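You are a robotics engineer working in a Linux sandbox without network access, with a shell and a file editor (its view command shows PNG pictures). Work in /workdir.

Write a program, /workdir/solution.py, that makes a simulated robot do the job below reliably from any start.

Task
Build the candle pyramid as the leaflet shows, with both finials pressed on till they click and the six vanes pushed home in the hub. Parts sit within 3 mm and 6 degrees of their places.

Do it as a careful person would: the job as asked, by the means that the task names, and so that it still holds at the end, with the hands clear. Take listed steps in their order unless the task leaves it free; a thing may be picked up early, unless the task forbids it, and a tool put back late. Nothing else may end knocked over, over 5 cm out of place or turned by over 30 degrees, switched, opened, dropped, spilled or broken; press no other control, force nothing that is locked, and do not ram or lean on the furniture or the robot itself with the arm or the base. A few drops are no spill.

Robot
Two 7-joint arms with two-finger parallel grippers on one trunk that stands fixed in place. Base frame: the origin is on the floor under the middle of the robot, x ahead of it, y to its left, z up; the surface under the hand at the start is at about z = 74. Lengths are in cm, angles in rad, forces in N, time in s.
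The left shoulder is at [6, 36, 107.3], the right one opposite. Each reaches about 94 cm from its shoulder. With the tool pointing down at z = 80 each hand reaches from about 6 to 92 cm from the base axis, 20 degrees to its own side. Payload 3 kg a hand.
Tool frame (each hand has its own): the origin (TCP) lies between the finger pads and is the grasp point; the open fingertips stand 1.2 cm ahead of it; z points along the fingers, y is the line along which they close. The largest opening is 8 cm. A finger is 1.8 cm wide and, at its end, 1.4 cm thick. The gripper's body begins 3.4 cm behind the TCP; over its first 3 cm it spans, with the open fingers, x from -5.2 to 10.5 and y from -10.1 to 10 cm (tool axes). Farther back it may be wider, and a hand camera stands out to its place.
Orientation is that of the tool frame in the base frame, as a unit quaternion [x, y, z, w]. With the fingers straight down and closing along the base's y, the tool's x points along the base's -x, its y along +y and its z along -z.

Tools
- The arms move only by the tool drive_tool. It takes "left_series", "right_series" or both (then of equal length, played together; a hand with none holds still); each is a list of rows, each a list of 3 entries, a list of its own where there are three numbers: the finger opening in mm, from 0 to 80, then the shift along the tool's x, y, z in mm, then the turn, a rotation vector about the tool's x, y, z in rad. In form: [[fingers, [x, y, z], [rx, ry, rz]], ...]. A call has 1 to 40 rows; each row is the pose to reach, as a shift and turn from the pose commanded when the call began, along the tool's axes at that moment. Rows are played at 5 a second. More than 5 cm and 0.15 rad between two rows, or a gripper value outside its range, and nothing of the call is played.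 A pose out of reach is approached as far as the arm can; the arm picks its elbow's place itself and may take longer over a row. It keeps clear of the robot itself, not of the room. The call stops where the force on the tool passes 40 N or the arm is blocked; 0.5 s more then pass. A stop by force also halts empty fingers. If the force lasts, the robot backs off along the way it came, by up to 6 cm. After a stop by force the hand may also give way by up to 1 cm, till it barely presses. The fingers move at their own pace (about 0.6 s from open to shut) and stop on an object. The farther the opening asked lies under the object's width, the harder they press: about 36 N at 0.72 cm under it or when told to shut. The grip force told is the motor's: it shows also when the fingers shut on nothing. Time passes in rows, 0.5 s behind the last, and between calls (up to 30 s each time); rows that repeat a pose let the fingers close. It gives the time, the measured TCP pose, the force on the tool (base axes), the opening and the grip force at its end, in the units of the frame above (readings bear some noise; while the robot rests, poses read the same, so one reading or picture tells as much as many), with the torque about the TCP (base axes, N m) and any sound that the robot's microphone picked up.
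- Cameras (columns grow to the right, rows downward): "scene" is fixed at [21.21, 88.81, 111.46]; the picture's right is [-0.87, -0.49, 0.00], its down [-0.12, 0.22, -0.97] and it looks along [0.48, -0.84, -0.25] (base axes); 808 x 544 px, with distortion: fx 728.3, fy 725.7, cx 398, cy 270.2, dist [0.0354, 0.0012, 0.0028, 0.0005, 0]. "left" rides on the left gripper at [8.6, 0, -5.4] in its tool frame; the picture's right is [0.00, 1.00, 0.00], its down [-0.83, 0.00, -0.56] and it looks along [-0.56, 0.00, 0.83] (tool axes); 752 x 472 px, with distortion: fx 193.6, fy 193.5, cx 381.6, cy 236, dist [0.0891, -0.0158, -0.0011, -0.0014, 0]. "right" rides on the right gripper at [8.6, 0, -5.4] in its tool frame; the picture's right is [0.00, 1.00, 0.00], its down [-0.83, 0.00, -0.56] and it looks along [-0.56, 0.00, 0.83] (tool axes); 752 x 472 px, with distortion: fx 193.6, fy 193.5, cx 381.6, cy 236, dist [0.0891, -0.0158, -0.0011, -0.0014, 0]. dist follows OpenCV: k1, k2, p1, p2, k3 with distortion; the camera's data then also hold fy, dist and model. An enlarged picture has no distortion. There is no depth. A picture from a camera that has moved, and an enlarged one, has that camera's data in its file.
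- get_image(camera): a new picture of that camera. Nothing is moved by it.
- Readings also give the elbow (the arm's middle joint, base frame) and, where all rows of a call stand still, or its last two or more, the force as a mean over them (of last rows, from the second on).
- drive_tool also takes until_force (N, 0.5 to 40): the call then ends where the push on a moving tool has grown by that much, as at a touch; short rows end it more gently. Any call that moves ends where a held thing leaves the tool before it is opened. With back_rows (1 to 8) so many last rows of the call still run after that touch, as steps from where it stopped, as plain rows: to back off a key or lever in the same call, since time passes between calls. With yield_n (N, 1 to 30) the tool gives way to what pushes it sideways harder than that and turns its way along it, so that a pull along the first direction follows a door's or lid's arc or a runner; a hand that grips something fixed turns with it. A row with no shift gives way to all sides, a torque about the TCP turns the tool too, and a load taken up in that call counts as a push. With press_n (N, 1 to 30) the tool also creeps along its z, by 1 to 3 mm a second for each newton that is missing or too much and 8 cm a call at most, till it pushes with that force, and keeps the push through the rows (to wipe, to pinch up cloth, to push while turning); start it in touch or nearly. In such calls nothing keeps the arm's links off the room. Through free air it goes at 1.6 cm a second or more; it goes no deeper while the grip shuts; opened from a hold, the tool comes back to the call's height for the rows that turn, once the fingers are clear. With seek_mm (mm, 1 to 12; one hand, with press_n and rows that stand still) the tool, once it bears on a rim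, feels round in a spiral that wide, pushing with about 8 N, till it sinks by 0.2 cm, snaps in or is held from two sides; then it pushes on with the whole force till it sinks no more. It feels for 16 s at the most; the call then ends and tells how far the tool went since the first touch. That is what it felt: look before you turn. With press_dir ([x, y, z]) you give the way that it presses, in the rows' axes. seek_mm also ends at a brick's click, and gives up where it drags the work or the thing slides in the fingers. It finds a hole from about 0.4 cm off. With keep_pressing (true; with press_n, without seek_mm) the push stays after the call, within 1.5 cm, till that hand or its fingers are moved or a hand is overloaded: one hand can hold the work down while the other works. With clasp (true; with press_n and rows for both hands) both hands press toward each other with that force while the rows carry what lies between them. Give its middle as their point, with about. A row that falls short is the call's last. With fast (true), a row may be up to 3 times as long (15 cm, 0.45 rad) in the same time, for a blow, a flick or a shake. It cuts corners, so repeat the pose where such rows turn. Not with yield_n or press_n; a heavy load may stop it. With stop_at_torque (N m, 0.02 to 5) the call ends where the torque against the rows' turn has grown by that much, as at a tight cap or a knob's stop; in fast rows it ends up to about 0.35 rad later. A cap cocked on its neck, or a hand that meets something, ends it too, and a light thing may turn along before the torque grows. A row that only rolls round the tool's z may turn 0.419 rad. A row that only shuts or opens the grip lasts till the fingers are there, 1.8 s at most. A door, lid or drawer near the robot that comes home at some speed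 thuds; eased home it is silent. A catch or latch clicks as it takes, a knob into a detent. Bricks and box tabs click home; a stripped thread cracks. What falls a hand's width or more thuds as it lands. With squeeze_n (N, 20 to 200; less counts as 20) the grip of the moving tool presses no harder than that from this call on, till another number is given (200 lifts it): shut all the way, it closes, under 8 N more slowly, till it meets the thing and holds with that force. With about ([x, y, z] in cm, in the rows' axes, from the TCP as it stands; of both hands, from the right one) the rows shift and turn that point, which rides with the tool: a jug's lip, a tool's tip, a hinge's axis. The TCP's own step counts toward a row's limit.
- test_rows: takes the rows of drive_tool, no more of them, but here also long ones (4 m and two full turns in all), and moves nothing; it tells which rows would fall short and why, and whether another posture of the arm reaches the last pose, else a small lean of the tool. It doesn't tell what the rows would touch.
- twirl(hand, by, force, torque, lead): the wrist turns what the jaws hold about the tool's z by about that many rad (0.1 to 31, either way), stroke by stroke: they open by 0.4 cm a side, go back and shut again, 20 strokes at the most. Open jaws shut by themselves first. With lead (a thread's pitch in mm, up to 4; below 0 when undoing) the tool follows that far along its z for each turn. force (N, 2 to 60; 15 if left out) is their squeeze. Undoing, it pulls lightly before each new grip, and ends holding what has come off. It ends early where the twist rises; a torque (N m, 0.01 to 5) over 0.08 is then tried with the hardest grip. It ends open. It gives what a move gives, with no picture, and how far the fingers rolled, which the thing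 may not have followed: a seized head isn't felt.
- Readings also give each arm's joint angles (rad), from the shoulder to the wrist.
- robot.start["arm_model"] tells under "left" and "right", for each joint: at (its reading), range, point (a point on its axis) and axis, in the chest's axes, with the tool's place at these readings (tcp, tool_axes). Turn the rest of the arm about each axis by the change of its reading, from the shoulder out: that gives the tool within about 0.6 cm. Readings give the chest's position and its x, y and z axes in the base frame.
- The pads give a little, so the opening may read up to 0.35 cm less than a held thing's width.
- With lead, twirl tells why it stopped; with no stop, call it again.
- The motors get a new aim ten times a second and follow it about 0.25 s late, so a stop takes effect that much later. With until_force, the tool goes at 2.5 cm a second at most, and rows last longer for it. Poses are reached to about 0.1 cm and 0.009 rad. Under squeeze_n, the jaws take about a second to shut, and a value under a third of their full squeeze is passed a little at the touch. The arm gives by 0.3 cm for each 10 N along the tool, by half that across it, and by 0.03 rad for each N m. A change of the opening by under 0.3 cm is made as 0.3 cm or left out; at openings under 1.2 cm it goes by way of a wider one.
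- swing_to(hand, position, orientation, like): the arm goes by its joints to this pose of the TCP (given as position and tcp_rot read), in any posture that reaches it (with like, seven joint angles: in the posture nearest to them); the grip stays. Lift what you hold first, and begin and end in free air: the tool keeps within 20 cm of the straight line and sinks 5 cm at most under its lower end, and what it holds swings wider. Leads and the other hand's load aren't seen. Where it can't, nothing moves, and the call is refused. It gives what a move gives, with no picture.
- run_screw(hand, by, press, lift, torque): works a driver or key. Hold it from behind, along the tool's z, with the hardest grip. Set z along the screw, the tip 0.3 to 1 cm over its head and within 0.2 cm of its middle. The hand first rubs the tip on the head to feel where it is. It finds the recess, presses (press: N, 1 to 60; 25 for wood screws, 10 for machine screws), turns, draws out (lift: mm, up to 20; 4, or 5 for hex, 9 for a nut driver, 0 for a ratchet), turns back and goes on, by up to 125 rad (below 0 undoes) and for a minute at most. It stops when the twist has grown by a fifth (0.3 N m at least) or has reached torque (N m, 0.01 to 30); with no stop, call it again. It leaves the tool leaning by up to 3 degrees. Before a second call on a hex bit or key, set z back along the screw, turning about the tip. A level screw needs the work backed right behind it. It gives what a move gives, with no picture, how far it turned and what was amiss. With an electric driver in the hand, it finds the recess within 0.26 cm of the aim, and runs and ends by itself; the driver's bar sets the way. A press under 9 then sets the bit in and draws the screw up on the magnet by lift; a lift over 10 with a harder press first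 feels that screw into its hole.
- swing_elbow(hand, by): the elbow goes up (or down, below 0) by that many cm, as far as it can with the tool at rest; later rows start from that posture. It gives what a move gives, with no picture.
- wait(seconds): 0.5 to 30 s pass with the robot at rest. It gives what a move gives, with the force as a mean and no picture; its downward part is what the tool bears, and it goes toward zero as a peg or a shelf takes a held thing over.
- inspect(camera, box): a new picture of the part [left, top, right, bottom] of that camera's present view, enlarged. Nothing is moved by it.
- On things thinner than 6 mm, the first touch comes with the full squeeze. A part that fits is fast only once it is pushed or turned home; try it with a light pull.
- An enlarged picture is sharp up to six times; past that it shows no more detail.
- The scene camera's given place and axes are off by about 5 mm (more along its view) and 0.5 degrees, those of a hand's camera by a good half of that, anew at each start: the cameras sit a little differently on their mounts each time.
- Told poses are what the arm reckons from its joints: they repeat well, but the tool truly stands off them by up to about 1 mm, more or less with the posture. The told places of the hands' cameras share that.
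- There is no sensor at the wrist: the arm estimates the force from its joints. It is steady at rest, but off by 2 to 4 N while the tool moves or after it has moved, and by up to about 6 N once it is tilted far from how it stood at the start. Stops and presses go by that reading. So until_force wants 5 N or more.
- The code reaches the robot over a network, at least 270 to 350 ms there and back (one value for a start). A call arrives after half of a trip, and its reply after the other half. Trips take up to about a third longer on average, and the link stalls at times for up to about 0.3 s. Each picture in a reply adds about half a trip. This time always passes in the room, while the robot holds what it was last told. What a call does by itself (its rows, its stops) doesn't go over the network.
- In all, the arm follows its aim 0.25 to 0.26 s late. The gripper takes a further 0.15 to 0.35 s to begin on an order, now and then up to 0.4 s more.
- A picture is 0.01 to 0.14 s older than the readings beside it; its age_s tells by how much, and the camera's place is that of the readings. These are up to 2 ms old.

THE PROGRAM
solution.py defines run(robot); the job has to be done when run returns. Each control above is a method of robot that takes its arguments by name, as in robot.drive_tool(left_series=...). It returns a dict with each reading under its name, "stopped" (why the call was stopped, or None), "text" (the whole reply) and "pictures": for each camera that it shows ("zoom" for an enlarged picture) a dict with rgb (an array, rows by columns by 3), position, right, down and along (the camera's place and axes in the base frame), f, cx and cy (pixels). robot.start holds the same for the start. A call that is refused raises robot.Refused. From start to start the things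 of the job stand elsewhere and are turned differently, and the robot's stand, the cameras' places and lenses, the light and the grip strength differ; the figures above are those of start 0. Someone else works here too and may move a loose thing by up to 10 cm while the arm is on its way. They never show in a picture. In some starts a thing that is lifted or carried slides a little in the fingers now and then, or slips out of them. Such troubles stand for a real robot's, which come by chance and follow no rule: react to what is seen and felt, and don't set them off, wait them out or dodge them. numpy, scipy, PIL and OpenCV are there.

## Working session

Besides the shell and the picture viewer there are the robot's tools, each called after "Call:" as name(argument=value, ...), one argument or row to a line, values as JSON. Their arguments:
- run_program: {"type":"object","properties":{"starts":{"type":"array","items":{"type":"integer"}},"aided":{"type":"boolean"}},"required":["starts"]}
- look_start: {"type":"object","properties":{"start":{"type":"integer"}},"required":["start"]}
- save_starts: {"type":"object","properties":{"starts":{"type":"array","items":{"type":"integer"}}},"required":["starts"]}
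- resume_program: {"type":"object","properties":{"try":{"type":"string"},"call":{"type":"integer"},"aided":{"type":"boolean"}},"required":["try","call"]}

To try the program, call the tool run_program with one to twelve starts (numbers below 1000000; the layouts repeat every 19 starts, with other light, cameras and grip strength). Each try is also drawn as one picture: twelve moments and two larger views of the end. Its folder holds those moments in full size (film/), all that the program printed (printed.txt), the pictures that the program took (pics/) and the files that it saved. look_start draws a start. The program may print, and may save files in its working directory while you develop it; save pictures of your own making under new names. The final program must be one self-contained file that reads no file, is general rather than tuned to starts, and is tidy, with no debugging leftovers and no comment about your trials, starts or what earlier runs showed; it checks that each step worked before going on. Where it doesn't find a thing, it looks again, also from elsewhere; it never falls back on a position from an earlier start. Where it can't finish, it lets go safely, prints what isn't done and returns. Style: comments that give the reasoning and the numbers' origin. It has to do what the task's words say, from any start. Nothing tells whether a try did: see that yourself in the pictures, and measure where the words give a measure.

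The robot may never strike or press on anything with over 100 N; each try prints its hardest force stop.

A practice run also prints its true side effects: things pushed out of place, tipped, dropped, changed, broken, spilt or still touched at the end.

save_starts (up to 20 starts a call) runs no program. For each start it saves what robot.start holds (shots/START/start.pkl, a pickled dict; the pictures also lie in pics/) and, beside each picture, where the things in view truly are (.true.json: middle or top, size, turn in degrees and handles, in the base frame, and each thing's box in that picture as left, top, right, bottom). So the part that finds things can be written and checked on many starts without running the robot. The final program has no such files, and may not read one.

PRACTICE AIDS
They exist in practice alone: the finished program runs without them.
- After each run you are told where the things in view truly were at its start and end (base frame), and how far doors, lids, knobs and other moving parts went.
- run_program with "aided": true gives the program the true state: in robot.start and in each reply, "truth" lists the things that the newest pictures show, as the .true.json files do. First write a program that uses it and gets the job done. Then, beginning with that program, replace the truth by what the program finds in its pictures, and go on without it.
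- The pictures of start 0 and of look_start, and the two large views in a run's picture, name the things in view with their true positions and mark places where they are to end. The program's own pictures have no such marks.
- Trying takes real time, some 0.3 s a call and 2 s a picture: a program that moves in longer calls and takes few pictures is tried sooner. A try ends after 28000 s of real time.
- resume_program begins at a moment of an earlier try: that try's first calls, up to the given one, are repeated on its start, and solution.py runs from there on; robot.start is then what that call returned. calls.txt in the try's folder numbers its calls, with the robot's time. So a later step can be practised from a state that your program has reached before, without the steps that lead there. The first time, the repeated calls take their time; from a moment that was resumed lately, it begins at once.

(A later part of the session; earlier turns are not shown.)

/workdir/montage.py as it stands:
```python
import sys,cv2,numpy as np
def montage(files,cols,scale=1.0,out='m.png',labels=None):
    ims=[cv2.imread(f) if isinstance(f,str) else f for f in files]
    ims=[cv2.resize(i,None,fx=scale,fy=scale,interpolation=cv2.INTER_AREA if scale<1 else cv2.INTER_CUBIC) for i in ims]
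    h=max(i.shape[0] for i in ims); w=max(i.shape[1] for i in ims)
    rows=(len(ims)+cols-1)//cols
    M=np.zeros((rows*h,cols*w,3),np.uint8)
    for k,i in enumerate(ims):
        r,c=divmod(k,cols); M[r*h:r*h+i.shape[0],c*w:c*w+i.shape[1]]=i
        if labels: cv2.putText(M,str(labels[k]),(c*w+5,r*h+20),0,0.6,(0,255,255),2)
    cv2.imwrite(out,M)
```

```bash
cd /workdir; cat src/a_core.py src/b_shape.py src/c_parts.py
```

```text
"""Builds the candle pyramid in the order of its leaflet.

Every part has a measured model. Wide pictures from both hands show roughly where the parts lie;
before each grasp and each insertion the models are fitted to the edges in an enlarged picture.
Grasps are chosen so that the hand reaches, and is clear, both where the part lies and where it goes.
Lengths are in cm, forces in N, angles in degrees unless a name or comment says otherwise.
"""
import itertools

import cv2
import numpy as np
from scipy import ndimage
from scipy.spatial import cKDTree
from scipy.spatial.transform import Rotation

TABLE = 74.0  # height of the table top, as the task gives it
HANDS = ("left", "right")
OTHER = {"left": "right", "right": "left"}
SIDE = {"left": 1, "right": -1}
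X, Y, Z = np.eye(3)


class Trouble(Exception):
    """A step did not go as it should; the text says what was seen or felt."""


# ---------------------------------------------------------------- poses (4 x 4 matrices)

def norm(v):
    return np.linalg.norm(v, axis=-1)


def unit(v):
    v = np.asarray(v, float)
    return v / np.maximum(norm(v), 1e-12)[..., None]


def frame(place=(0, 0, 0), axes=np.eye(3)):
    pose = np.eye(4)
    pose[:3, :3], pose[:3, 3] = axes, place
    return pose


def shift(x=0.0, y=0.0, z=0.0):
    return frame((x, y, z))


def turn(axis, degrees):
    return frame(axes=Rotation.from_rotvec(unit(axis) * np.radians(degrees)).as_matrix())


def inverse(pose):
    return frame(-pose[:3, :3].T @ pose[:3, 3], pose[:3, :3].T)


def apply(pose, points):
    return np.asarray(points, float) @ pose[:3, :3].T + pose[:3, 3]


def motion(six):
    """The pose made of a shift and a rotation vector (rad)."""
    return frame(six[:3], Rotation.from_rotvec(six[3:]).as_matrix())


def difference(start, end):
    """Shift and rotation vector (rad) from one pose to another, in the first one's axes."""
    step = inverse(start) @ end
    return np.r_[step[:3, 3], Rotation.from_matrix(step[:3, :3]).as_rotvec()]


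def angle(a, b):
    return np.degrees(np.arccos(np.clip(unit(a) @ unit(b), -1, 1)))


def bearing(v):
    return np.degrees(np.arctan2(v[1], v[0]))


def swing(a, b):
    """The least turn that takes direction a to direction b."""
    axis = np.cross(a, b)
    if norm(axis) < 1e-9:
        axis = np.cross(a, X if abs(unit(a)[0]) < 0.9 else Y)
    return turn(axis, angle(a, b))


def about(point, pose):
    """The same turn, made about a point."""
    return frame(point) @ pose @ frame(-np.asarray(point, float))


DOWN = turn(Y, 180)  # fingers straight down, closing along y, the camera on the robot's side


# ---------------------------------------------------------------- models of the things

def thinned(points, cell):
    """Indices that keep one point in each cell of a grid."""
    return np.sort(np.unique(np.floor(points / cell).astype(int), axis=0, return_index=True)[1])


class Solid:
    """A piece given by (station, half-width) along its z: round, or flat if it has a thickness."""

    def __init__(self, outline, place=np.eye(4), thickness=None):
        self.stations, self.widths = np.array(outline, float).T
        self.place, self.thickness = place, thickness
        if thickness:
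            ring = np.array([(1, 1), (-1, 1), (-1, -1), (1, -1)])
            scale = np.c_[self.widths, np.full(len(outline), thickness / 2)]
        else:
            around = np.linspace(0, 2 * np.pi, 48, endpoint=False)
            ring, scale = np.c_[np.cos(around), np.sin(around)], np.c_[self.widths, self.widths]
        scale = np.vstack([(0, 0), scale, (0, 0)])  # the empty first and last ring close the ends
        height = np.r_[self.stations[0], self.stations, self.stations[-1]]
        rings = np.dstack([scale[:, None] * ring, np.repeat(height[:, None], len(ring), 1)])
        self.low, self.high = rings.min((0, 1)), rings.max((0, 1))
        self.rings = apply(place, rings)
        beside = np.roll(self.rings, -1, 1)
        self.normals = unit(np.cross(beside[1:] - self.rings[:-1], self.rings[1:] - beside[:-1]))

    def edges(self):
        """Ends of all the mesh's edges, with the normals of the two faces that meet in each."""
        rings, normals = self.rings, self.normals
        across = rings[1:-1], np.roll(rings, -1, 1)[1:-1], normals[:-1], normals[1:]
        along = rings[1:-2], rings[2:-1], np.roll(normals, 1, 1)[1:-1], normals[1:-1]
        return [np.vstack([a.reshape(-1, 3), b.reshape(-1, 3)]) for a, b in zip(across, along)]

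    def skin(self, spacing):
        """Points all over the surface, and their normals."""
        points, normals = [], []
        for first, second, normal in zip(self.rings[:-1], self.rings[1:], self.normals):
            length = norm(second - first).max()
            for ring in np.linspace(first, second, int(length / spacing) + 2):
                side = np.roll(ring, -1, 0) - ring
                for share in np.linspace(0, 1, int(norm(side).max() / spacing) + 1, endpoint=False):
                    points.append(ring + share * side)
                    normals.append(normal)
        return np.vstack(points), np.vstack(normals)

    def holds(self, points, margin=0.0):
        """Which points (in the piece's own axes) lie inside it, grown by the margin."""
        x, y, z = np.moveaxis(points, -1, 0)
        inside = (z > self.stations[0] - margin) & (z < self.stations[-1] + margin)
        width = np.interp(z, self.stations, self.widths) + margin
        if self.thickness:
            return inside & (abs(x) < width) & (abs(y) < self.thickness / 2 + margin)
        return inside & (np.hypot(x, y) < width)

    def hides(self, points, eye):
        """Which points the piece hides from the eye (both in the model's axes)."""
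        back = inverse(self.place)
        points, ray = apply(back, points), apply(back, eye) - apply(back, points)
        ray[ray == 0] = 1e-9
        a, b = (self.low - points) / ray, (self.high - points) / ray
        enter, leave = np.minimum(a, b).max(1).clip(0), np.maximum(a, b).min(1).clip(None, 1)
        hidden = enter < leave
        steps = np.linspace(enter[hidden], leave[hidden], 40, axis=1)[..., None]
        hidden[hidden] = self.holds(points[hidden, None] + steps * ray[hidden, None], -0.03).any(1)
        return hidden


def slab(outline, bottom, top, y=0.0):
    """A flat piece that lies along x."""
    return Solid(outline, frame((0, y, (bottom + top) / 2), np.c_[Y, Z, X]), top - bottom)


def block(length, width, height, x=0.0):
    return slab([(x - length / 2, width / 2), (x + length / 2, width / 2)], 0, height)


def circle(centre, radius):
    """The rim of a hole that opens upward, as (corners, normal)."""
    around = np.linspace(0, 2 * np.pi, 25)[:, None]
    return centre + radius * (np.cos(around) * X + np.sin(around) * Y), Z


class Model:
    """Solids and marks (lines on their faces) of one kind of thing."""

    def __init__(self, name, colour, solids, marks=(), spacing=0.1, period=0):
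        self.name, self.colour, self.solids = name, colour, solids
        self.period = period  # it looks the same again after this turn about z; 0: after any
        self.round = not any(solid.thickness for solid in solids)
        edges = [solid.edges() for solid in solids]
        edges += [[line[:-1], line[1:]] + [np.tile(normal, (len(line) - 1, 1))] * 2
                  for line, normal in marks]
        start, end, left, right = (np.vstack(column) for column in zip(*edges))
        mark = np.arange(len(start)) >= sum(len(e[0]) for e in edges[:len(solids)])
        counts = np.ceil(norm(end - start) / spacing).astype(int)
        edge = np.repeat(np.arange(len(start)), counts)
        share = np.concatenate([(np.arange(n) + 0.5) / n for n in counts if n])
        self.points = start[edge] + share[:, None] * (end - start)[edge]
        self.tangents, self.mark = unit(end - start)[edge], mark[edge]
        self.left, self.right = left[edge], right[edge]
        # Faces that meet at over 45 degrees differ enough in shade to show a line between them.
        self.crease = (self.left * self.right).sum(1) < 0.7
        if solids:
            skin, normals = (np.vstack(c) for c in zip(*(s.skin(2 * spacing) for s in solids)))
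            keep = thinned(skin, 3 * spacing)
            self.skin, self.normals = skin[keep], normals[keep]
            self.middle = (skin.min(0) + skin.max(0)) / 2
            self.radius = norm(skin - self.middle).max()

    def holds(self, points, margin=0.0):
        return np.any([s.holds(apply(inverse(s.place), points), margin) for s in self.solids], 0)

    def lines(self, eye):
        """Indices of the edge points that can show from the eye: outline, creases and marks."""
        sight = unit(eye - self.points)
        left, right = (self.left * sight).sum(1), (self.right * sight).sum(1)
        return np.flatnonzero((left * right < 0) | (left > 0) & self.crease | (left > 0.2) & self.mark)


class Thing:
    """A model at a pose in the base frame."""

    def __init__(self, model, pose):
        self.model, self.pose = model, pose
        self.seat = None  # the thing it has been fitted to

    @property
    def middle(self):
        return apply(self.pose, self.model.middle)

    @property
    def skin(self):
        return apply(self.pose, self.model.skin)

    def hides(self, points, eye):
        ray = unit(points - eye)
        offset = self.middle - eye
        hidden = norm(np.cross(ray, offset)) < self.model.radius
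        if hidden.any():
            back = inverse(self.pose)
            local = apply(back, points[hidden])
            hidden[hidden] = np.any([s.hides(local, apply(back, eye)) for s in self.model.solids], 0)
        return hidden


def slot_rim(slot):
    """The mouth of a slot, 1.06 by 0.35, on the hub's round side."""
    corners = [(0, 0.53 * u, 0.175 * v) for u, v in
               ((1, 1), (0, 1), (-1, 1), (-1, -1), (0, -1), (1, -1), (1, 1))]
    rim = apply(slot, corners)
    outward = slot[:3, 0]
    rim += outward * np.sqrt(HUB_RADIUS ** 2 - norm(rim[:, :2]) ** 2)[:, None]
    return rim, outward


# All sizes were measured by fitting these outlines to close pictures from several sides.
# A model's origin is under its lowest point, and its z points up as it stands in the pyramid.
CUPS = [turn(Z, a)[:3, 0] * 7.4 for a in (50, 130, 230, 310)]
POST_HOLES = [7 * X, -7 * X]
TREE_HOLES = [turn(Z, a)[:3, 0] * 3.35 for a in (0, 120, 240)]
HUB_RADIUS = 2.7
SLOTS = [turn(Z, a) @ shift(z=1.25) @ turn(X, 30) for a in range(0, 360, 60)]  # x points outward

BASE = Model(
    "base", "brown",
    [Solid([(0.6, 9.2), (0.95, 9.55), (1.8, 9.55), (2.4, 9.2)]), Solid([(2.4, 0.95), (2.9, 0.95)])]
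    + [Solid([(2.4, 1.04), (3.64, 1.04), (3.76, 1.15), (3.8, 1.15)], frame(cup)) for cup in CUPS],
    [circle(cup + 3.8 * Z, 0.87) for cup in CUPS] + [circle(2.79 * Z, 0.31)]
    + [circle(hole + 2.28 * Z, 0.41) for hole in POST_HOLES], spacing=0.16, period=180)
TURNTABLE = Model(
    "turntable", "pale",
    [Solid([(0, 0.19), (0.15, 0.3), (1.6, 0.3), (1.6, 0.9), (1.9, 0.9)]),
     Solid([(1.9, 4.8), (2.08, 5), (2.72, 5), (2.9, 4.8)]),
     Solid([(2.9, 0.61), (7.7, 0.61), (8.25, 0.3), (16.55, 0.3), (16.7, 0.19)])],
    [circle(hole + 2.78 * Z, 0.41) for hole in TREE_HOLES], period=120)
TREE = Model("tree", "green", [Solid([
    (0, 0.22), (0.22, 0.4), (0.68, 0.4), (0.68, 0.7), (1.1, 0.7), (1.29, 1.19), (2.3, 1.14),
    (2.79, 0.64), (2.99, 0.95), (3.39, 0.82), (3.97, 0.49), (4.17, 0.7), (4.66, 0.68),
    (5.26, 0.43), (5.6, 0.08)])])
CANDLE = Model("candle", "red", [Solid([(0, 0.57), (0.15, 0.69), (5.15, 0.69), (5.8, 0.3)])])
POST = Model("post", "pale", [Solid([
    (0, 0.27), (0.16, 0.4), (1.3, 0.4), (1.3, 0.85), (2.16, 0.85), (2.59, 0.55), (3.33, 0.71),
    (4.33, 0.91), (6.03, 0.75), (9.12, 0.52), (9.55, 0.72), (9.81, 0.8), (10.06, 0.74),
    (10.52, 0.54), (11.12, 0.8), (11.8, 0.8), (11.8, 0.4), (13.86, 0.4), (14.1, 0.22)])])
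CROSSBAR = Model(
    "crossbar", "brown",
    [slab([(-8.3, 0.37), (-7.98, 0.88), (-7.4, 1.08), (7.4, 1.08), (7.98, 0.88), (8.3, 0.37)], 0, 1.35)],
    [circle(hole + 1.23 * Z, 0.42) for hole in POST_HOLES] + [circle(1.23 * Z, 0.34)], period=180)
FINIAL = Model("finial", "pale", [Solid([(0, 0.79), (0.26, 0.88), (1.19, 0.87), (2.02, 0.1)])])
HUB = Model("hub", "brown", [Solid([(0, 2.5), (0.2, HUB_RADIUS), (2.2, HUB_RADIUS), (2.45, 0.3)])],
            [slot_rim(slot) for slot in SLOTS], period=60)
VANE = Model("vane", "pale", [slab(  # the origin is at the tip of its tang
    [(0, 0.34), (0.25, 0.49), (2, 0.49), (4, 1.34), (7.8, 1.44), (8.6, 1.1), (9, 0.39)],
    -0.145, 0.145)], period=360)

# What the parts come on, and the leaflet on its prop: the hands have to keep clear of these.
CANDLE_RACK = Model("candle rack", "pale", [block(9.5, 22, 2)], spacing=0.2, period=180)
POST_RACK = Model("post rack", "pale", [block(4.5, 26, 2.75)], spacing=0.2, period=180)
RAILS = Model("vane rails", "pale",
              [block(0.8, 30, 1.2, -2), block(0.8, 30, 1.2, 2), block(3.2, 30, 0.3)],
              spacing=0.15, period=180)
LEAFLET = Model("leaflet", "white", [Solid([(0, 13.8), (26.6, 0.1)], thickness=42)], spacing=0.4,
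                period=180)

FIXTURES = [CANDLE_RACK, POST_RACK, RAILS, LEAFLET]
KIT = {BASE: 1, TURNTABLE: 1, POST: 2, VANE: 6, CROSSBAR: 1, HUB: 1, TREE: 3, CANDLE: 4, FINIAL: 2}

# Tilts (about y) in which each part comes to rest, and the heights of what it may stand on:
# the table, the bottom of a rack's hole or the rails.
RESTS = {
    TURNTABLE: [(0, 0), (22, 0), (109, 0)],
    TREE: [(0, 0), (103, 0), (48, 0)],
    CANDLE: [(0, 0.8), (0, 0), (90, 0)],
    POST: [(0, 1.5), (90, 0)],
    FINIAL: [(0, 0), (90, 0), (133, 0)],
    HUB: [(0, 0), (90, 0), (180, 0)],
    VANE: [(0, 1.2), (0, 0), (14, 0), (-14, 0)],
}


def resting(model, tilt, floor=0.0):
    """The pose of a model at rest at the origin of the table."""
    pose = turn(Y, tilt)
    lowest = 0 if tilt == 0 and model is not VANE else apply(pose, model.points)[:, 2].min()
    return shift(z=TABLE + floor - lowest) @ pose
```

```bash
cd /workdir; cat src/d_view.py src/e_survey.py
```

```text
# ---------------------------------------------------------------- fitting models to pictures

class View:
    """An undistorted picture and the pose of the camera that took it."""

    def __init__(self, picture, pose):
        self.rgb, self.pose, self.eye = np.asarray(picture["rgb"]), pose, pose[:3, 3]
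        self.f, self.centre = picture["f"], np.array([picture["cx"], picture["cy"]], float)
        self.height, self.width = self.rgb.shape[:2]
        self.blind = np.zeros((self.height, self.width), bool)  # where the robot is in the way
        # The root evens out contrast between light and shade; the blur takes the grain away.
        self.tones = cv2.GaussianBlur(np.sqrt(self.rgb.astype(np.float32) / 255), (0, 0), 0.8)

    def project(self, points):
        local = (points - self.eye) @ self.pose[:3, :3]
        depth = np.maximum(local[..., 2], 1e-3)
        return self.centre + self.f * local[..., :2] / depth[..., None], depth

    def cells(self, pixels):
        """Row and column indices of pixels, and which of them are in plain view."""
        u, v = np.moveaxis(np.round(pixels).clip(-1, 1e4).astype(int), -1, 0)
        index = v.clip(0, self.height - 1), u.clip(0, self.width - 1)
        inside = (u > 1) & (u < self.width - 2) & (v > 1) & (v < self.height - 2)
        return index, inside & ~self.blind[index]

    def across(self, points, tangents):
        """Directions in the picture that stand square on these edges."""
        along = self.project(points + 0.01 * tangents)[0] - self.project(points)[0]
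        return unit(along)[..., ::-1] * (1, -1)

    def lines(self, thing, others):
        """Indices of those edge points of a thing that nothing hides, a few pixels apart."""
        model = thing.model
        shown = model.lines(apply(inverse(thing.pose), self.eye))
        pixels, _ = self.project(apply(thing.pose, model.points[shown]))
        seen = self.cells(pixels)[1]
        shown = shown[seen][thinned(pixels[seen], 2.5)]
        shown = shown[::len(shown) // 700 + 1]
        for other in [thing] * bool(model.solids) + [o for o in others if o is not thing]:
            # A mark may lie a little under its face, so it is tested from 0.3 cm above.
            raised = model.points[shown] + 0.3 * model.left[shown] * model.mark[shown, None]
            shown = shown[~other.hides(apply(thing.pose, raised), self.eye)]
        return shown

    def match(self, thing, reach, others):
        """Looks for the thing's edges, up to reach (cm) across where its pose puts them.

        Gives the model's points, the normals and the pixels found, and how clear each edge was.
        """
        model, shown = thing.model, self.lines(thing, others)
        if not len(shown):
            return np.zeros((0, 3)), np.zeros((0, 2)), np.zeros((0, 2)), np.zeros(0)
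        points = apply(thing.pose, model.points[shown])
        pixels, depth = self.project(points)
        normals = self.across(points, model.tangents[shown] @ thing.pose[:3, :3].T)
        along = normals[:, ::-1] * (-1, 1)
        span = max(reach * self.f / np.median(depth), 2.0)
        step = max(0.5, span / 40)
        offsets = step * np.arange(-int(span / step) - 3, int(span / step) + 4)
        strip = 0
        for aside in (-1.2, 0, 1.2):  # a mean along the edge tells it from grain
            grid = ((pixels + aside * along)[:, None] + offsets[:, None] * normals[:, None])
            grid = grid.astype(np.float32)
            strip = strip + cv2.remap(self.tones, grid[..., 0], grid[..., 1], cv2.INTER_CUBIC,
                                      borderMode=cv2.BORDER_REPLICATE) / 3
        slope = norm(strip[:, 4:] - strip[:, :-4])
        before, peak, after = slope[:, :-2], slope[:, 1:-1], slope[:, 2:]
        offsets = offsets[3:-3]
        merit = peak * ((peak >= before) & (peak > after)) * np.exp(-(offsets / span) ** 2)
        rows, best = np.arange(len(shown)), merit.argmax(1)
        before, peak, after = before[rows, best], peak[rows, best], after[rows, best]
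        between = 0.5 * (before - after) / np.minimum(before - 2 * peak + after, -1e-6)
        found = pixels + (offsets[best] + step * between.clip(-1, 1))[:, None] * normals
        # Grain makes slopes of about 0.01; an edge of 0.06 is beyond doubt.
        clarity = ((peak - 0.015) / 0.045).clip(0, 1) * (merit[rows, best] > 0)
        return model.points[shown], normals, found, clarity * self.cells(found)[1]


def fit(thing, views, spread, reach, others=(), pivot=None):
    """Moves a thing till its edges lie on those of the views; gives the share of them that do.

    spread says how far the present pose may be off along and about (degrees) the axes of pivot,
    which by default are the base frame's, at the thing's origin.
    """
    pivot = frame(thing.pose[:3, 3]) if pivot is None else pivot
    local = inverse(pivot) @ thing.pose
    prior = 1 / np.r_[spread[:3], np.radians(spread[3:])] ** 2
    total, share = np.zeros(6), 0.0
    for span in np.r_[np.geomspace(reach, 0.06, 3 + int(5 * reach)), 0.06]:
        matches = [view.match(thing, span, others) for view in views]
        clarity = np.concatenate([m[3] for m in matches])
        if clarity.sum() < 12:
            return 0.0
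        for _ in range(4):
            misses, slopes, grains = [], [], []
            for view, (points, normals, found, _) in zip(views, matches):
                points = apply(thing.pose, points)
                pixels, depth = view.project(points)
                misses.append(((found - pixels) * normals).sum(1) * depth / view.f)
                across = np.c_[normals, -((pixels - view.centre) * normals).sum(1) / view.f]
                across = across @ view.pose[:3, :3].T @ pivot[:3, :3]
                slopes.append(np.c_[across, np.cross(apply(inverse(pivot), points) - total[:3], across)])
                grains.append(np.hypot(0.6 * depth / view.f, 0.015))  # of the picture and the model
            miss, slope, grain = np.concatenate(misses), np.vstack(slopes), np.concatenate(grains)
            scale = np.maximum(grain, span / 3)
            weight = clarity / (1 + (miss / scale) ** 2) ** 2 / scale ** 2
            weight *= min(1, 60 / clarity.sum())  # neighbours on an edge err alike
            normal = slope.T @ (weight[:, None] * slope) + np.diag(prior)
            change = np.linalg.solve(normal, slope.T @ (weight * miss) - prior * total)
            spun = Rotation.from_rotvec(change[3:]) * Rotation.from_rotvec(total[3:])
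            total = np.r_[total[:3] + change[:3], spun.as_rotvec()]
            thing.pose = pivot @ motion(total) @ local
        share = np.mean((clarity > 0.2) & (abs(miss) < 1.7 * grain))
    return share


def scan(thing, views, poses, step, others=(), marks=False):
    """Gives a thing the one of these poses, about step (cm) apart, that has most edge under it."""
    model, poses = thing.model, np.array(poses)
    turns = poses[:, :3, :3].transpose(0, 2, 1)
    score = -1e-3 * norm(poses[:, :3, 3] - thing.pose[:3, 3])
    for view in views:
        shown = np.flatnonzero(model.mark) if marks else view.lines(thing, others)
        shown = shown[::len(shown) // 150 + 1]
        if not len(shown):
            continue
        points = model.points[shown] @ turns + poses[:, None, :3, 3]
        pixels, depth = view.project(points)
        normals = view.across(points, model.tangents[shown] @ turns)
        blur = max(0.5 * step * view.f / np.median(depth), 0.7)
        soft = cv2.GaussianBlur(view.tones, (0, 0), min(blur, 20))
        ahead, seen = view.cells(pixels + 1.5 * blur * normals)
        behind, seen_too = view.cells(pixels - 1.5 * blur * normals)
        if marks:
            seen &= (model.left[shown] @ turns * unit(view.eye - points)).sum(-1) > 0.2
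        contrast = norm(soft[ahead] - soft[behind]).clip(0, 0.15) - 0.03
        score = score + (contrast * (seen & seen_too)).mean(1)
    thing.pose = poses[score.argmax()]


def slide(thing, views, reach, step, others=(), pivot=np.eye(4)):
    """Tries a grid of shifts, up to reach along each axis of pivot."""
    grid = itertools.product(*(step * np.arange(-int(r / step), int(r / step) + 1) for r in reach))
    scan(thing, views, [frame(pivot[:3, :3] @ g) @ thing.pose for g in grid], step, others)


def spin(thing, views):
    """Finds how a round thing is turned about its axis, from its holes, cups or slots."""
    model = thing.model
    step = 0.15 / norm(model.points[model.mark, :2]).max()
    turns = np.arange(-model.period / 2, model.period / 2, np.degrees(step))
    scan(thing, views, [thing.pose @ turn(Z, a) for a in turns], 0.15, marks=True)


# ---------------------------------------------------------------- finding things in wide pictures

# Colours as (log red/green, log blue/green), less those of the table in the same camera, which
# takes the cast of light and camera away. Each runs along a line from glare to shade.
COLOURS = {
    "table": [(-0.05, 0.06), (0.04, -0.05)],
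    "white": [(0.11, -0.14), (0.14, -0.21)],
    "pale": [(0.18, -0.31), (0.33, -0.57)],
    "brown": [(0.37, -0.29), (0.6, -0.58)],
    "green": [(-0.17, -0.32), (-0.42, -0.55)],
    "red": [(0.85, -0.45), (1.45, -0.33)],
}


def chroma(view):
    logs = np.log(cv2.GaussianBlur(view.rgb.astype(np.float32), (0, 0), 0.6) + 6)
    return logs[..., [0, 2]] - logs[..., [1]]


def table_chroma(views):
    """The table's colour: it fills most of the plane in front of the robot, and is the bluest."""
    plane = np.array(list(itertools.product(range(38, 90), range(-50, 50), [TABLE])), float)
    samples = []
    for view in views:
        index, seen = view.cells(view.project(plane)[0])
        samples.append(chroma(view)[index][seen])
    samples = np.vstack(samples)
    return np.median(samples[samples[:, 1] > np.percentile(samples[:, 1], 40)], 0)


def classify(view, table):
    """For each pixel, the number of the nearest colour."""
    tint, distances = chroma(view) - np.float32(table), []
    for start, end in np.float32(list(COLOURS.values())):
        share = ((tint - start) @ (end - start) / norm(end - start) ** 2).clip(0, 1)
        distances.append(norm(tint - start - share[..., None] * (end - start)))
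    return np.argmin(distances, 0).astype(np.uint8)


class Votes:
    """For each colour and each cell of the space over the table, the share of views that show it."""

    CELL = 0.5
    CORNER = np.array([20, -70, TABLE + 0.15])
    SHAPE = (192, 280, 32)

    def __init__(self, views):
        self.views = views
        self.cells = (np.indices(self.SHAPE).reshape(3, -1).T * self.CELL + self.CORNER).astype(np.float32)
        counts = np.zeros((len(COLOURS), len(self.cells)), np.uint8)
        for view in views:
            index, seen = view.cells(view.project(self.cells)[0])
            counts[view.colours[index][seen], np.flatnonzero(seen)] += 1
        # A cell needs three views to be placed in depth; with fewer, its votes count for less.
        total = np.maximum(counts.sum(0), 3).astype(np.float32)
        self.share = {name: (count / total).reshape(self.SHAPE) for name, count in zip(COLOURS, counts)}
        top = self.share["table"][..., 0] > 0.5
        xs, ys = (np.flatnonzero(n > 0.2 * n.max()) for n in (top.sum(1), top.sum(0)))
        self.table = np.array([(xs[0], ys[0]), (xs[-1], ys[-1])]) * self.CELL + self.CORNER[:2]
        self.free = np.zeros(self.SHAPE, bool)  # cells over the table that no known thing fills
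        self.free[xs[0]:xs[-1] + 1, ys[0]:ys[-1] + 1] = True

    def claim(self, thing):
        """Takes the cells of a known thing out of the search."""
        near = np.flatnonzero(norm(self.cells - np.float32(thing.middle)) < thing.model.radius + 1)
        inside = thing.model.holds(apply(inverse(thing.pose), self.cells[near]), 0.35)
        self.free.ravel()[near[inside]] = False

    def guesses(self, model, rests):
        """(score, pose) of the likeliest places of a model: its colour inside it and not round it."""
        share, found = np.where(self.free, self.share[model.colour], np.nan), []
        for rest in rests:
            inside, outside = (apply(rest, p) - self.CORNER * Z for p in template(model, rest))
            centre = inside[norm(inside - np.median(inside, 0)).argmin()]
            layer = int(np.clip(round(centre[2] / self.CELL), 0, self.SHAPE[2] - 1))
            spots = np.argwhere(self.share[model.colour][..., layer] > 0.55)
            spots = spots[thinned(spots, 1 + int(model.radius / 12))] if len(spots) else spots
            reach = norm((inside - centre)[:, :2]).max()
            upright = abs(rest[2, 2]) > 0.999
            turns = [0] if upright and model.round else np.arange(
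                0, model.period if upright else 360, min(np.degrees(0.7 / reach), 20))
            for yaw in turns if len(spots) else ():
                pose = turn(Z, yaw) @ frame(-centre * (1, 1, 0))
                score = self.mean(share, spots, apply(pose, inside), 0)
                best = np.argsort(-score)[:1500]
                score = score[best] - self.mean(share, spots[best], apply(pose, outside), 1)
                for i in np.argsort(-score)[:12]:
                    place = spots[best[i]] * self.CELL + self.CORNER[:2]
                    found.append((score[i], shift(*place) @ pose @ rest))
        return sorted(found, key=lambda guess: -guess[0])

    def mean(self, share, spots, points, doubt):
        """The mean share at the points about each spot; where few cells are free it tends to doubt."""
        cells = np.round(points / self.CELL).astype(int)
        x, y = ((spots[:, [i]] + cells[:, i]).clip(0, self.SHAPE[i] - 1) for i in (0, 1))
        votes = share[x, y, cells[:, 2].clip(0, self.SHAPE[2] - 1)]
        known = (~np.isnan(votes)).sum(1)
        lacking = (0.5 * len(points) - known).clip(0)
        return (np.nansum(votes, 1) + doubt * lacking) / (known + lacking)


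def template(model, rest):
    """Points just inside a resting model's own colour, and points 0.8 cm beside it."""
    skin, normals = model.skin, model.normals
    height, rise = apply(rest, skin)[:, 2] - TABLE, normals @ rest[2, :3]
    low = height < Votes.CELL * Votes.SHAPE[2]
    if model is TURNTABLE:
        low &= skin[:, 2] < 8  # the rod above is steel
    if model is LEAFLET:
        low &= height < 1.5  # higher up it is seen against walls of the same colour
    inside = (skin - 0.2 * normals)[low & (rise > -0.5)]
    beside = unit(normals - rise[:, None] * rest[2, :3])
    outside = (skin + 0.8 * beside)[low & (abs(rise) < 0.6)]
    outside = outside[~model.holds(outside, 0.5)]
    return [points[::len(points) // 90 + 1] for points in (inside, outside)]


def agreement(thing, views, others):
    """The share of a thing's visible surface that has its colour in the views."""
    model, right, total = thing.model, 0, 0
    some = slice(None, None, len(model.skin) // 200 + 1)
    points = apply(thing.pose, (model.skin - 0.1 * model.normals)[some])
    normals = model.normals[some] @ thing.pose[:3, :3].T
    for view in views:
        index, seen = view.cells(view.project(points)[0])
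        seen &= (normals * unit(view.eye - points)).sum(1) > 0.3
        for other in others:
            if other is not thing:
                seen[seen] = ~other.hides(points[seen], view.eye)
        right += (view.colours[index][seen] == list(COLOURS).index(model.colour)).sum()
        total += seen.sum()
    return right / max(total, 1)


def looseness(thing):
    """How far the pose of a loose thing may differ from the rest that it was taken to have."""
    if abs(thing.pose[2, 2]) > 0.9995 and thing.model not in (TURNTABLE, VANE):
        return 1, 1, 0.03, 0.5, 0.5, 10
    return 1, 1, 0.3, 6, 6, 10


def find(votes, model, count, things, floors=()):
    """Adds to things up to count more of a model; floors are further heights it may lie on."""
    rests = RESTS.get(model, [(0, 0)])
    rests = rests + [(tilt, floor) for tilt in {t for t, _ in rests} for floor in floors]
    guesses, found = votes.guesses(model, [resting(model, *rest) for rest in rests]), []
    while guesses and len(found) < count and guesses[0][0] > 0.3:
        # Rival guesses at the same spot are told apart by how well their edges fit.
        spot, rivals = apply(guesses[0][1], model.middle), []
        views = [v for v in votes.views if v.cells(v.project(spot)[0])[1]]
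        views = sorted(views, key=lambda v: norm(v.eye - spot))[:5]
        tried = []
        for score, pose in guesses:
            if score < guesses[0][0] - 0.12 or len(tried) == 4:
                break
            if norm(apply(pose, model.middle) - spot) < 2.5 and not any(alike(model, pose, p) for p in tried):
                tried.append(pose)
                thing = Thing(model, pose)
                if model.round and model.period:
                    spin(thing, views)
                share = fit(thing, views, looseness(thing), 0.5, things)
                rivals.append((share + score, share, score, thing))
        _, share, score, thing = max(rivals, key=lambda rival: rival[0])
        thing.merit = round(float(score), 2), round(float(share), 2), round(float(agreement(thing, views, things)), 2)
        if share > 0.35:
            found.append(thing)
            things.append(thing)
            votes.claim(thing)
        guesses = [g for g in guesses if norm(apply(g[1], model.middle) - spot) > min(model.radius, 2.5)]
    return found


def alike(model, a, b):
    """Whether two poses of a model are within reach of the same fit."""
    axis = 2 if model.round else 0
    turned = angle(a[:3, axis], b[:3, axis])
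    if not model.round and model.period == 180:
        turned = min(turned, 180 - turned)
    return turned < 15 and abs(a[2, 3] - b[2, 3]) < 0.5
```

```bash
cd /workdir; cat dev.py; cat tmp/sv.py; cat kin1.py; cat lib0.py
```

```text
import pickle, json, glob, os, time, sys
os.chdir('/workdir')
for _f in sorted(glob.glob('/workdir/src/*.py')):
    exec(compile(open(_f).read(),_f,'exec'))
from montage import montage
np.set_printoptions(precision=3,suppress=True,linewidth=200)
def campose(p):
    u,_,vt=np.linalg.svd(np.c_[p['right'],p['down'],p['along']]); return frame(p['position'],u@vt)
NOM=frame((8.6,0,-5.4),np.c_[Y,unit([-.8275,0,-.5615]),unit([-.5615,0,.8275])])
def load_run(d):
    L=pickle.load(open(d+'/log.pkl','rb')); files=sorted(glob.glob(d+'/pics/*_zoom.png')); out=[]; st={}
    for n,k,r in L:
        st.update(r)
        if n=='inspect':
            f=files[len(out)]; p=dict(r['pictures']['zoom']); p['rgb']=cv2.imread(f)[...,::-1].copy(); h=k['camera']
            o=dict(file=f,pic=p,hand=h,told=campose(p),truth=st.get('truth'))
            for g in HANDS:
                if g+'_position' in st: o[g]=frame(st[g+'_position'],Rotation.from_quat(st[g+'_tcp_rot']).as_matrix()); o[g+'gap']=st[g+'_finger_gap']; o[g+'q']=np.array(st[g+'_joint angles'])
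            if h in o: o['tool']=o[h]; o['gap']=o[h+'gap']
            out.append(o)
    return out
def handmask(v,tool,gap):
    m=np.zeros(v.blind.shape,np.uint8)
    for s in (1,-1):
        g=gap/2
        for pts in ([(x,s*y,z) for x in(-1,1) for y in (g-.05,g+1.55) for z in (-.6,1.3)],[(x,s*y,z) for x in(-1.15,1.15) for y,z in ((g+.8,-.5),(g+1.6,-.5),(g+2.8,-2.3),(g+2.8,-3.5),(g+.9,-3.5))],[(x,s*y,z) for x in(-1.95,1.95) for y in (0,10) for z in (-3.3,-6)]):
            cv2.fillConvexPoly(m,cv2.convexHull(v.project(apply(tool,pts))[0].clip(-2e4,2e4).astype(np.int32)),1)
    return m>0
def overlay(v,things,others=(),k=1,crop=None,found=True,reach=0.1):
    im=cv2.resize(v.rgb[...,::-1],None,fx=k,fy=k,interpolation=cv2.INTER_CUBIC); allp=[]
    for t in things:
        P,n,uv,c=v.match(t,reach,others); px=v.project(apply(t.pose,P))[0]; allp.append(px)
        for pts,col in (((uv[c>.2],(0,0,255)),) if found else ())+((px,(0,255,0)),):
            q=np.round((pts+.5)*k-.5).astype(int); ok=(q>=0).all(1)&(q[:,0]<im.shape[1])&(q[:,1]<im.shape[0]); im[q[ok,1],q[ok,0]]=col
    if crop and len(np.vstack(allp)):
        a=np.vstack(allp)*k; lo=(a.min(0)-crop).clip(0).astype(int); hi=(a.max(0)+crop).astype(int); im=im[lo[1]:hi[1],lo[0]:hi[0]]
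    return im
def irls(blocks,x,x0,sig,scale,iters=4,grain=None):
    """blocks: list of (fn(x)->res, indices it depends on)"""
    x=x.copy(); sig=np.asarray(sig,float)
    for _ in range(iters):
        H=np.diag(1/sig**2); g=(x-x0)/sig**2
        for fn,idx in blocks:
            r=fn(x)
            if not len(r): continue
            J=np.zeros((len(r),len(idx)))
            for k,i in enumerate(idx):
                y=x.copy(); y[i]+=1e-5; J[:,k]=(fn(y)-r)/1e-5
            w=1/(1+(r/scale)**2)**2/scale**2*min(1,60/len(r))
            H[np.ix_(idx,idx)]+=J.T@(w[:,None]*J); g[idx]+=J.T@(w*r)
        x-=np.linalg.solve(H,g)
    return x,np.sqrt(np.diag(np.linalg.inv(H)))
import sys; sys.path.insert(0,'/workdir')
from dev import *
def fingers(gap):
    L=[]
    for s in (1,-1):
        for a,b in (((.835,.947,.89),(.835,.947,-.36)),((.835,1.442,.84),(.835,1.442,-.31)),((.835,.15,1.05),(.835,1.1,1.05)),((.7,.803,-.51),(-.75,.803,-.51)),((-.835,.1,-.51),(-.835,.6,-.51)),((.94,1.578,-.66),(.94,2.444,-1.96)),((.94,2.555,-2.26),(.94,2.555,-2.96)),((-.99,.884,-.61),(-.99,1.436,-1.66))):
            L.append((np.array([a,b])+(0,gap/2,0))*(1,s,1))
    L.append(np.array([(1.35,-5,-3.345),(1.35,5,-3.345)]))
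    return Model('f','w',[],[(l,unit([1,0,-.6])) for l in L],spacing=.04)
F8=fingers(7.99)
NAME={'base':BASE,'turntable':TURNTABLE,'tree':TREE,'candle':CANDLE,'post':POST,'crossbar':CROSSBAR,'hub':HUB,'vane':VANE}
def getviews(s):
    d=glob.glob(f'runs/00[78]_start{s}')[0]; sh=[x for x in load_run(d) if x['pic']['f']<300]; views=[]; T={}
    for h in HANDS:
        xs=[x for x in sh if x['hand']==h]; vs=[View(x['pic'],NOM) for x in xs]
        t=Thing(F8,np.eye(4)); slide(t,vs[:3],(.9,.7,.9),.15); fit(t,vs,(.5,.5,.5,.3,.3,.3),.2); M=inverse(t.pose)@NOM; vs=[]
        for x in xs:
            tool=x['told']@inverse(NOM); v=View(x['pic'],tool@M); v.blind=handmask(v,tool,8.); vs.append(v)
        tc=table_chroma(vs)
        for v in vs: v.colours=classify(v,tc)
        views+=vs
    for x in sh[::-1]:
        for t in x['truth']:
            if not any(u['name']==t['name'] and norm(np.subtract(u['centre'],t['centre']))<2.5 for u in T.values()): T[len(T)]=t
    return views,list(T.values())
if __name__=='__main__':
  for s in map(int,sys.argv[1:]):
    views,truth=getviews(s); t0=time.time(); votes=Votes(views); t1=time.time(); things=[]; out=[]
    for m in [LEAFLET,BASE,CANDLE_RACK,POST_RACK,TURNTABLE,POST,VANE,RAILS,CROSSBAR,HUB,TREE,CANDLE,FINIAL]:
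        n=KIT.get(m,1); f=find(votes,m,n,things)
        if len(f)<n: out.append(f'MISSING {m.name} {len(f)}/{n}')
        if f: out.append(m.name[:2]+m.name[-1]+' '+'/'.join(str(int(100*x)) for x in np.min([t.merit for t in f],0)))
    for t in truth:
        m=NAME[t['name'].split()[-1]]; c=[u for u in things if u.model is m]
        mid=lambda u: apply(u.pose,m.middle if m is not BASE else 1.9*Z)
        if not c: continue
        u=min(c,key=lambda u:norm(mid(u)-t['centre'])); e=norm(mid(u)-t['centre']); tl=angle(u.pose[:3,2],Z)-t['tilt']
        ye=(bearing(u.pose[:3,0])-t['yaw']+m.period/2)%m.period-m.period/2 if m in(BASE,CROSSBAR,VANE) else 0
        if e>.25 or abs(tl)>4 or abs(ye)>3: out.append(f"\n   OFF {m.name} {t['centre']} e={e:.2f} tilt {tl:.0f} yaw {ye:.0f} {u.merit}\n")
    print(s,f'{t1-t0:.1f}s {time.time()-t1:.1f}s',votes.table.ravel(),' '.join(out))
    print('   ',' '.join(f"{t.model.name[:6]}{t.pose[:2,3].round(1).tolist()}{bearing(t.pose[:3,0]):.0f}" for t in things if t.model in FIXTURES+[FINIAL]))
    if len(sys.argv)==2: montage([overlay(v,things,things,found=False) for v in (views[2],views[7],views[1],views[8])],2,1,'tmp/m.png')
def _ry(a):
    c,s,o=np.cos(a),np.sin(a),0*a
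    return np.stack([c,o,s,o,o+1,o,-s,o,c],-1).reshape(np.shape(a)+(3,3))
def _rz(a):
    c,s,o=np.cos(a),np.sin(a),0*a
    return np.stack([c,-s,o,s,c,o,o,o,o+1],-1).reshape(np.shape(a)+(3,3))
LO=np.array([-2.86,-1.727,-2.86,.105,-2.86,-.575,-3.647]); HI=np.array([2.86,1.727,2.86,3.036,2.86,3.124,2.076])
SGN={'left':np.array([-1,1,-1,1,-1,1,-1]),'right':np.ones(7)}
SH={'left':np.array([6,36,107.3]),'right':np.array([6,-36,107.3])}
def ik(h,p,R,n=240):
    q7=np.linspace(LO[6],HI[6],n)*SGN[h][6]
    R6=R@_rz(-q7); W=p-SH[h]-R6@np.array([-8.8,0,20.7])
    a,b=np.hypot(8.25,31.6),np.hypot(8.25,38.4)
    with np.errstate(invalid='ignore'):
        q4=np.arccos(((W**2).sum(1)-a*a-b*b)/(2*a*b))+np.arctan2(8.25,31.6)+np.arctan2(8.25,38.4)
        w4=_ry(-q4)@np.array([8.25,0,31.6])+[-8.25,0,38.4]; w6=np.einsum('nji,nj->ni',R6,W)
        d=np.arccos(w4[:,2]/np.hypot(w6[:,0],w6[:,2])); ph=np.arctan2(-w6[:,0],w6[:,2])
    out=[]
    for q6 in (ph+d,ph-d):
        q6=(q6+1.5)%(2*np.pi)-1.5
        R5=R6@_ry(-q6); w5=np.einsum('nji,nj->ni',R5,W)
        q5=np.arctan2(-w5[:,1]/w4[:,0],w5[:,0]/w4[:,0]); R3=R5@_rz(-q5)@_ry(-q4)
        for s in (1,-1):
            out.append(np.c_[np.arctan2(s*R3[:,1,2],s*R3[:,0,2]),s*np.arccos(np.clip(R3[:,2,2],-1,1)),np.arctan2(s*R3[:,2,1],-s*R3[:,2,0]),q4,q5,q6,q7]*SGN[h])
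    q=np.vstack(out); return q[((q>LO+.05)&(q<HI-.05)).all(1)]
def fkn(h,q):
    q=np.atleast_2d(q)*SGN[h]
    R3=_rz(q[:,0])@_ry(q[:,1])@_rz(q[:,2]); E=SH[h]+R3@np.array([8.25,0,31.6]); R4=R3@_ry(q[:,3]); W=E+R4@np.array([-8.25,0,38.4])
    R6=R4@_rz(q[:,4])@_ry(q[:,5]); return W+R6@np.array([-8.8,0,20.7]),R6@_rz(q[:,6]),E,W
def best_q(h,p,R):
    q=ik(h,np.array(p,float),R)
    if not len(q): return None
    _,_,E,W=fkn(h,q); m=np.minimum(q-LO,HI-q)
    return q[np.argmin(-E[:,2]+.3*np.abs(E[:,1])+3*np.abs(q[:,2])+3*np.abs(q[:,0])+(10*np.maximum(0,.4-m)**2).sum(1)*10)]
def swing(b,h,p,R):
    q=best_q(h,p,R)
    if q is None: print('no ik',h,p); return
    t=b.st['time']
    try: r=b.call('swing_to',hand=h,position=list(map(float,p)),orientation=Ro.from_matrix(R).as_quat().tolist(),like=q.tolist())
    except b.r.Refused as e: print('refused',e); return
    print('swing',h,round(r['time']-t,1),q,np.array(r[h+'_joint angles'])-q,np.array(r[h+'_position'])-p,r['stopped'],[l[:150] for l in r['text'].split('\n') if not l.startswith(('left_','right_','chest','time','left joints','right joints'))])
    return r
def cam_swing(b,h,target,R,dist):
    return swing(b,h,np.array(target)-R@CAMR[:,2]*dist-R@CAMP,R)
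import numpy as np, cv2, os, sys, time, pickle
from scipy.spatial.transform import Rotation as Ro
np.set_printoptions(precision=3,suppress=True,linewidth=200)
DOWN=np.array([[-1.,0,0],[0,1,0],[0,0,-1]])
def rot(axis,deg):
    a=np.array(axis,float) if not isinstance(axis,str) else np.eye(3)['xyz'.index(axis)]
    return Ro.from_rotvec(a/np.linalg.norm(a)*np.radians(deg)).as_matrix()
CAMP=np.array([8.6,0,-5.4]); CAMR=np.array([[0,1,0],[-.827,0,-.562],[-.562,0,.827]]).T
class B:
    def __init__(s,robot):
        s.r=robot; s.st=dict(robot.start); s.grip={h:s.st[h+'_finger_gap']*10 for h in('left','right')}
        s.log=[]
    def call(s,name,**k):
        r=getattr(s.r,name)(**k); s.st.update({a:b for a,b in r.items()}); 
        s.log.append((name,k,{a:(b if a!='pictures' else {c:{x:y for x,y in p.items() if x!='rgb'} for c,p in b.items()}) for a,b in r.items()}))
        pickle.dump(s.log,open('log.pkl','wb'))
        return r
    def pose(s,h): return np.array(s.st[h+'_position']),Ro.from_quat(s.st[h+'_tcp_rot']).as_matrix()
    def move(s,h,p=None,R=None,g=None,step=4.,hold=0,**k):
        p0,R0=s.pose(h)
        p=p0 if p is None else np.array(p,float); R=R0 if R is None else R
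        if g is not None: s.grip[h]=g
        d=R0.T@(p-p0); w=Ro.from_matrix(R0.T@R).as_rotvec()
        n=max(1,int(np.ceil(np.linalg.norm(d)/step)),int(np.ceil(np.linalg.norm(w)/.13)))
        rows=[[float(min(80,s.grip[h])),(d*10*i/n).tolist(),(w*i/n).tolist()] for i in list(range(1,n+1))+[n]*hold]
        r=s.call('drive_tool',**{h+'_series':rows},**k)
        if r['stopped']: print('STOP',r['stopped'])
        return r
    def cam_to(s,h,target,R,dist):
        c=np.array(target)-R@CAMR[:,2]*dist
        return s.move(h,c-R@CAMP,R)
    def zoom(s,cam,P,rad,pic=None):
        c=pic or s.r.start['pictures'][cam]
        if cam!='scene':
            p,R=s.pose(cam); pos=p+R@CAMP; Rc=R@CAMR
        else: pos=c['position']; Rc=np.stack([c['right'],c['down'],c['along']],1)
        q=Rc.T@(np.array(P)-pos); u=c['cx']+c['f']*q[0]/q[2]; v=c['cy']+c['f']*q[1]/q[2]
        H,W=c['rgb'].shape[:2]
        hh=max(c['f']*rad/q[2],H/12); hw=hh*W/H
        u=np.clip(u,hw,W-hw); v=np.clip(v,hh,H-hh)
        return s.call('inspect',camera=cam,box=[int(u-hw),int(v-hh),int(u+hw),int(v+hh)])['pictures']['zoom']
```

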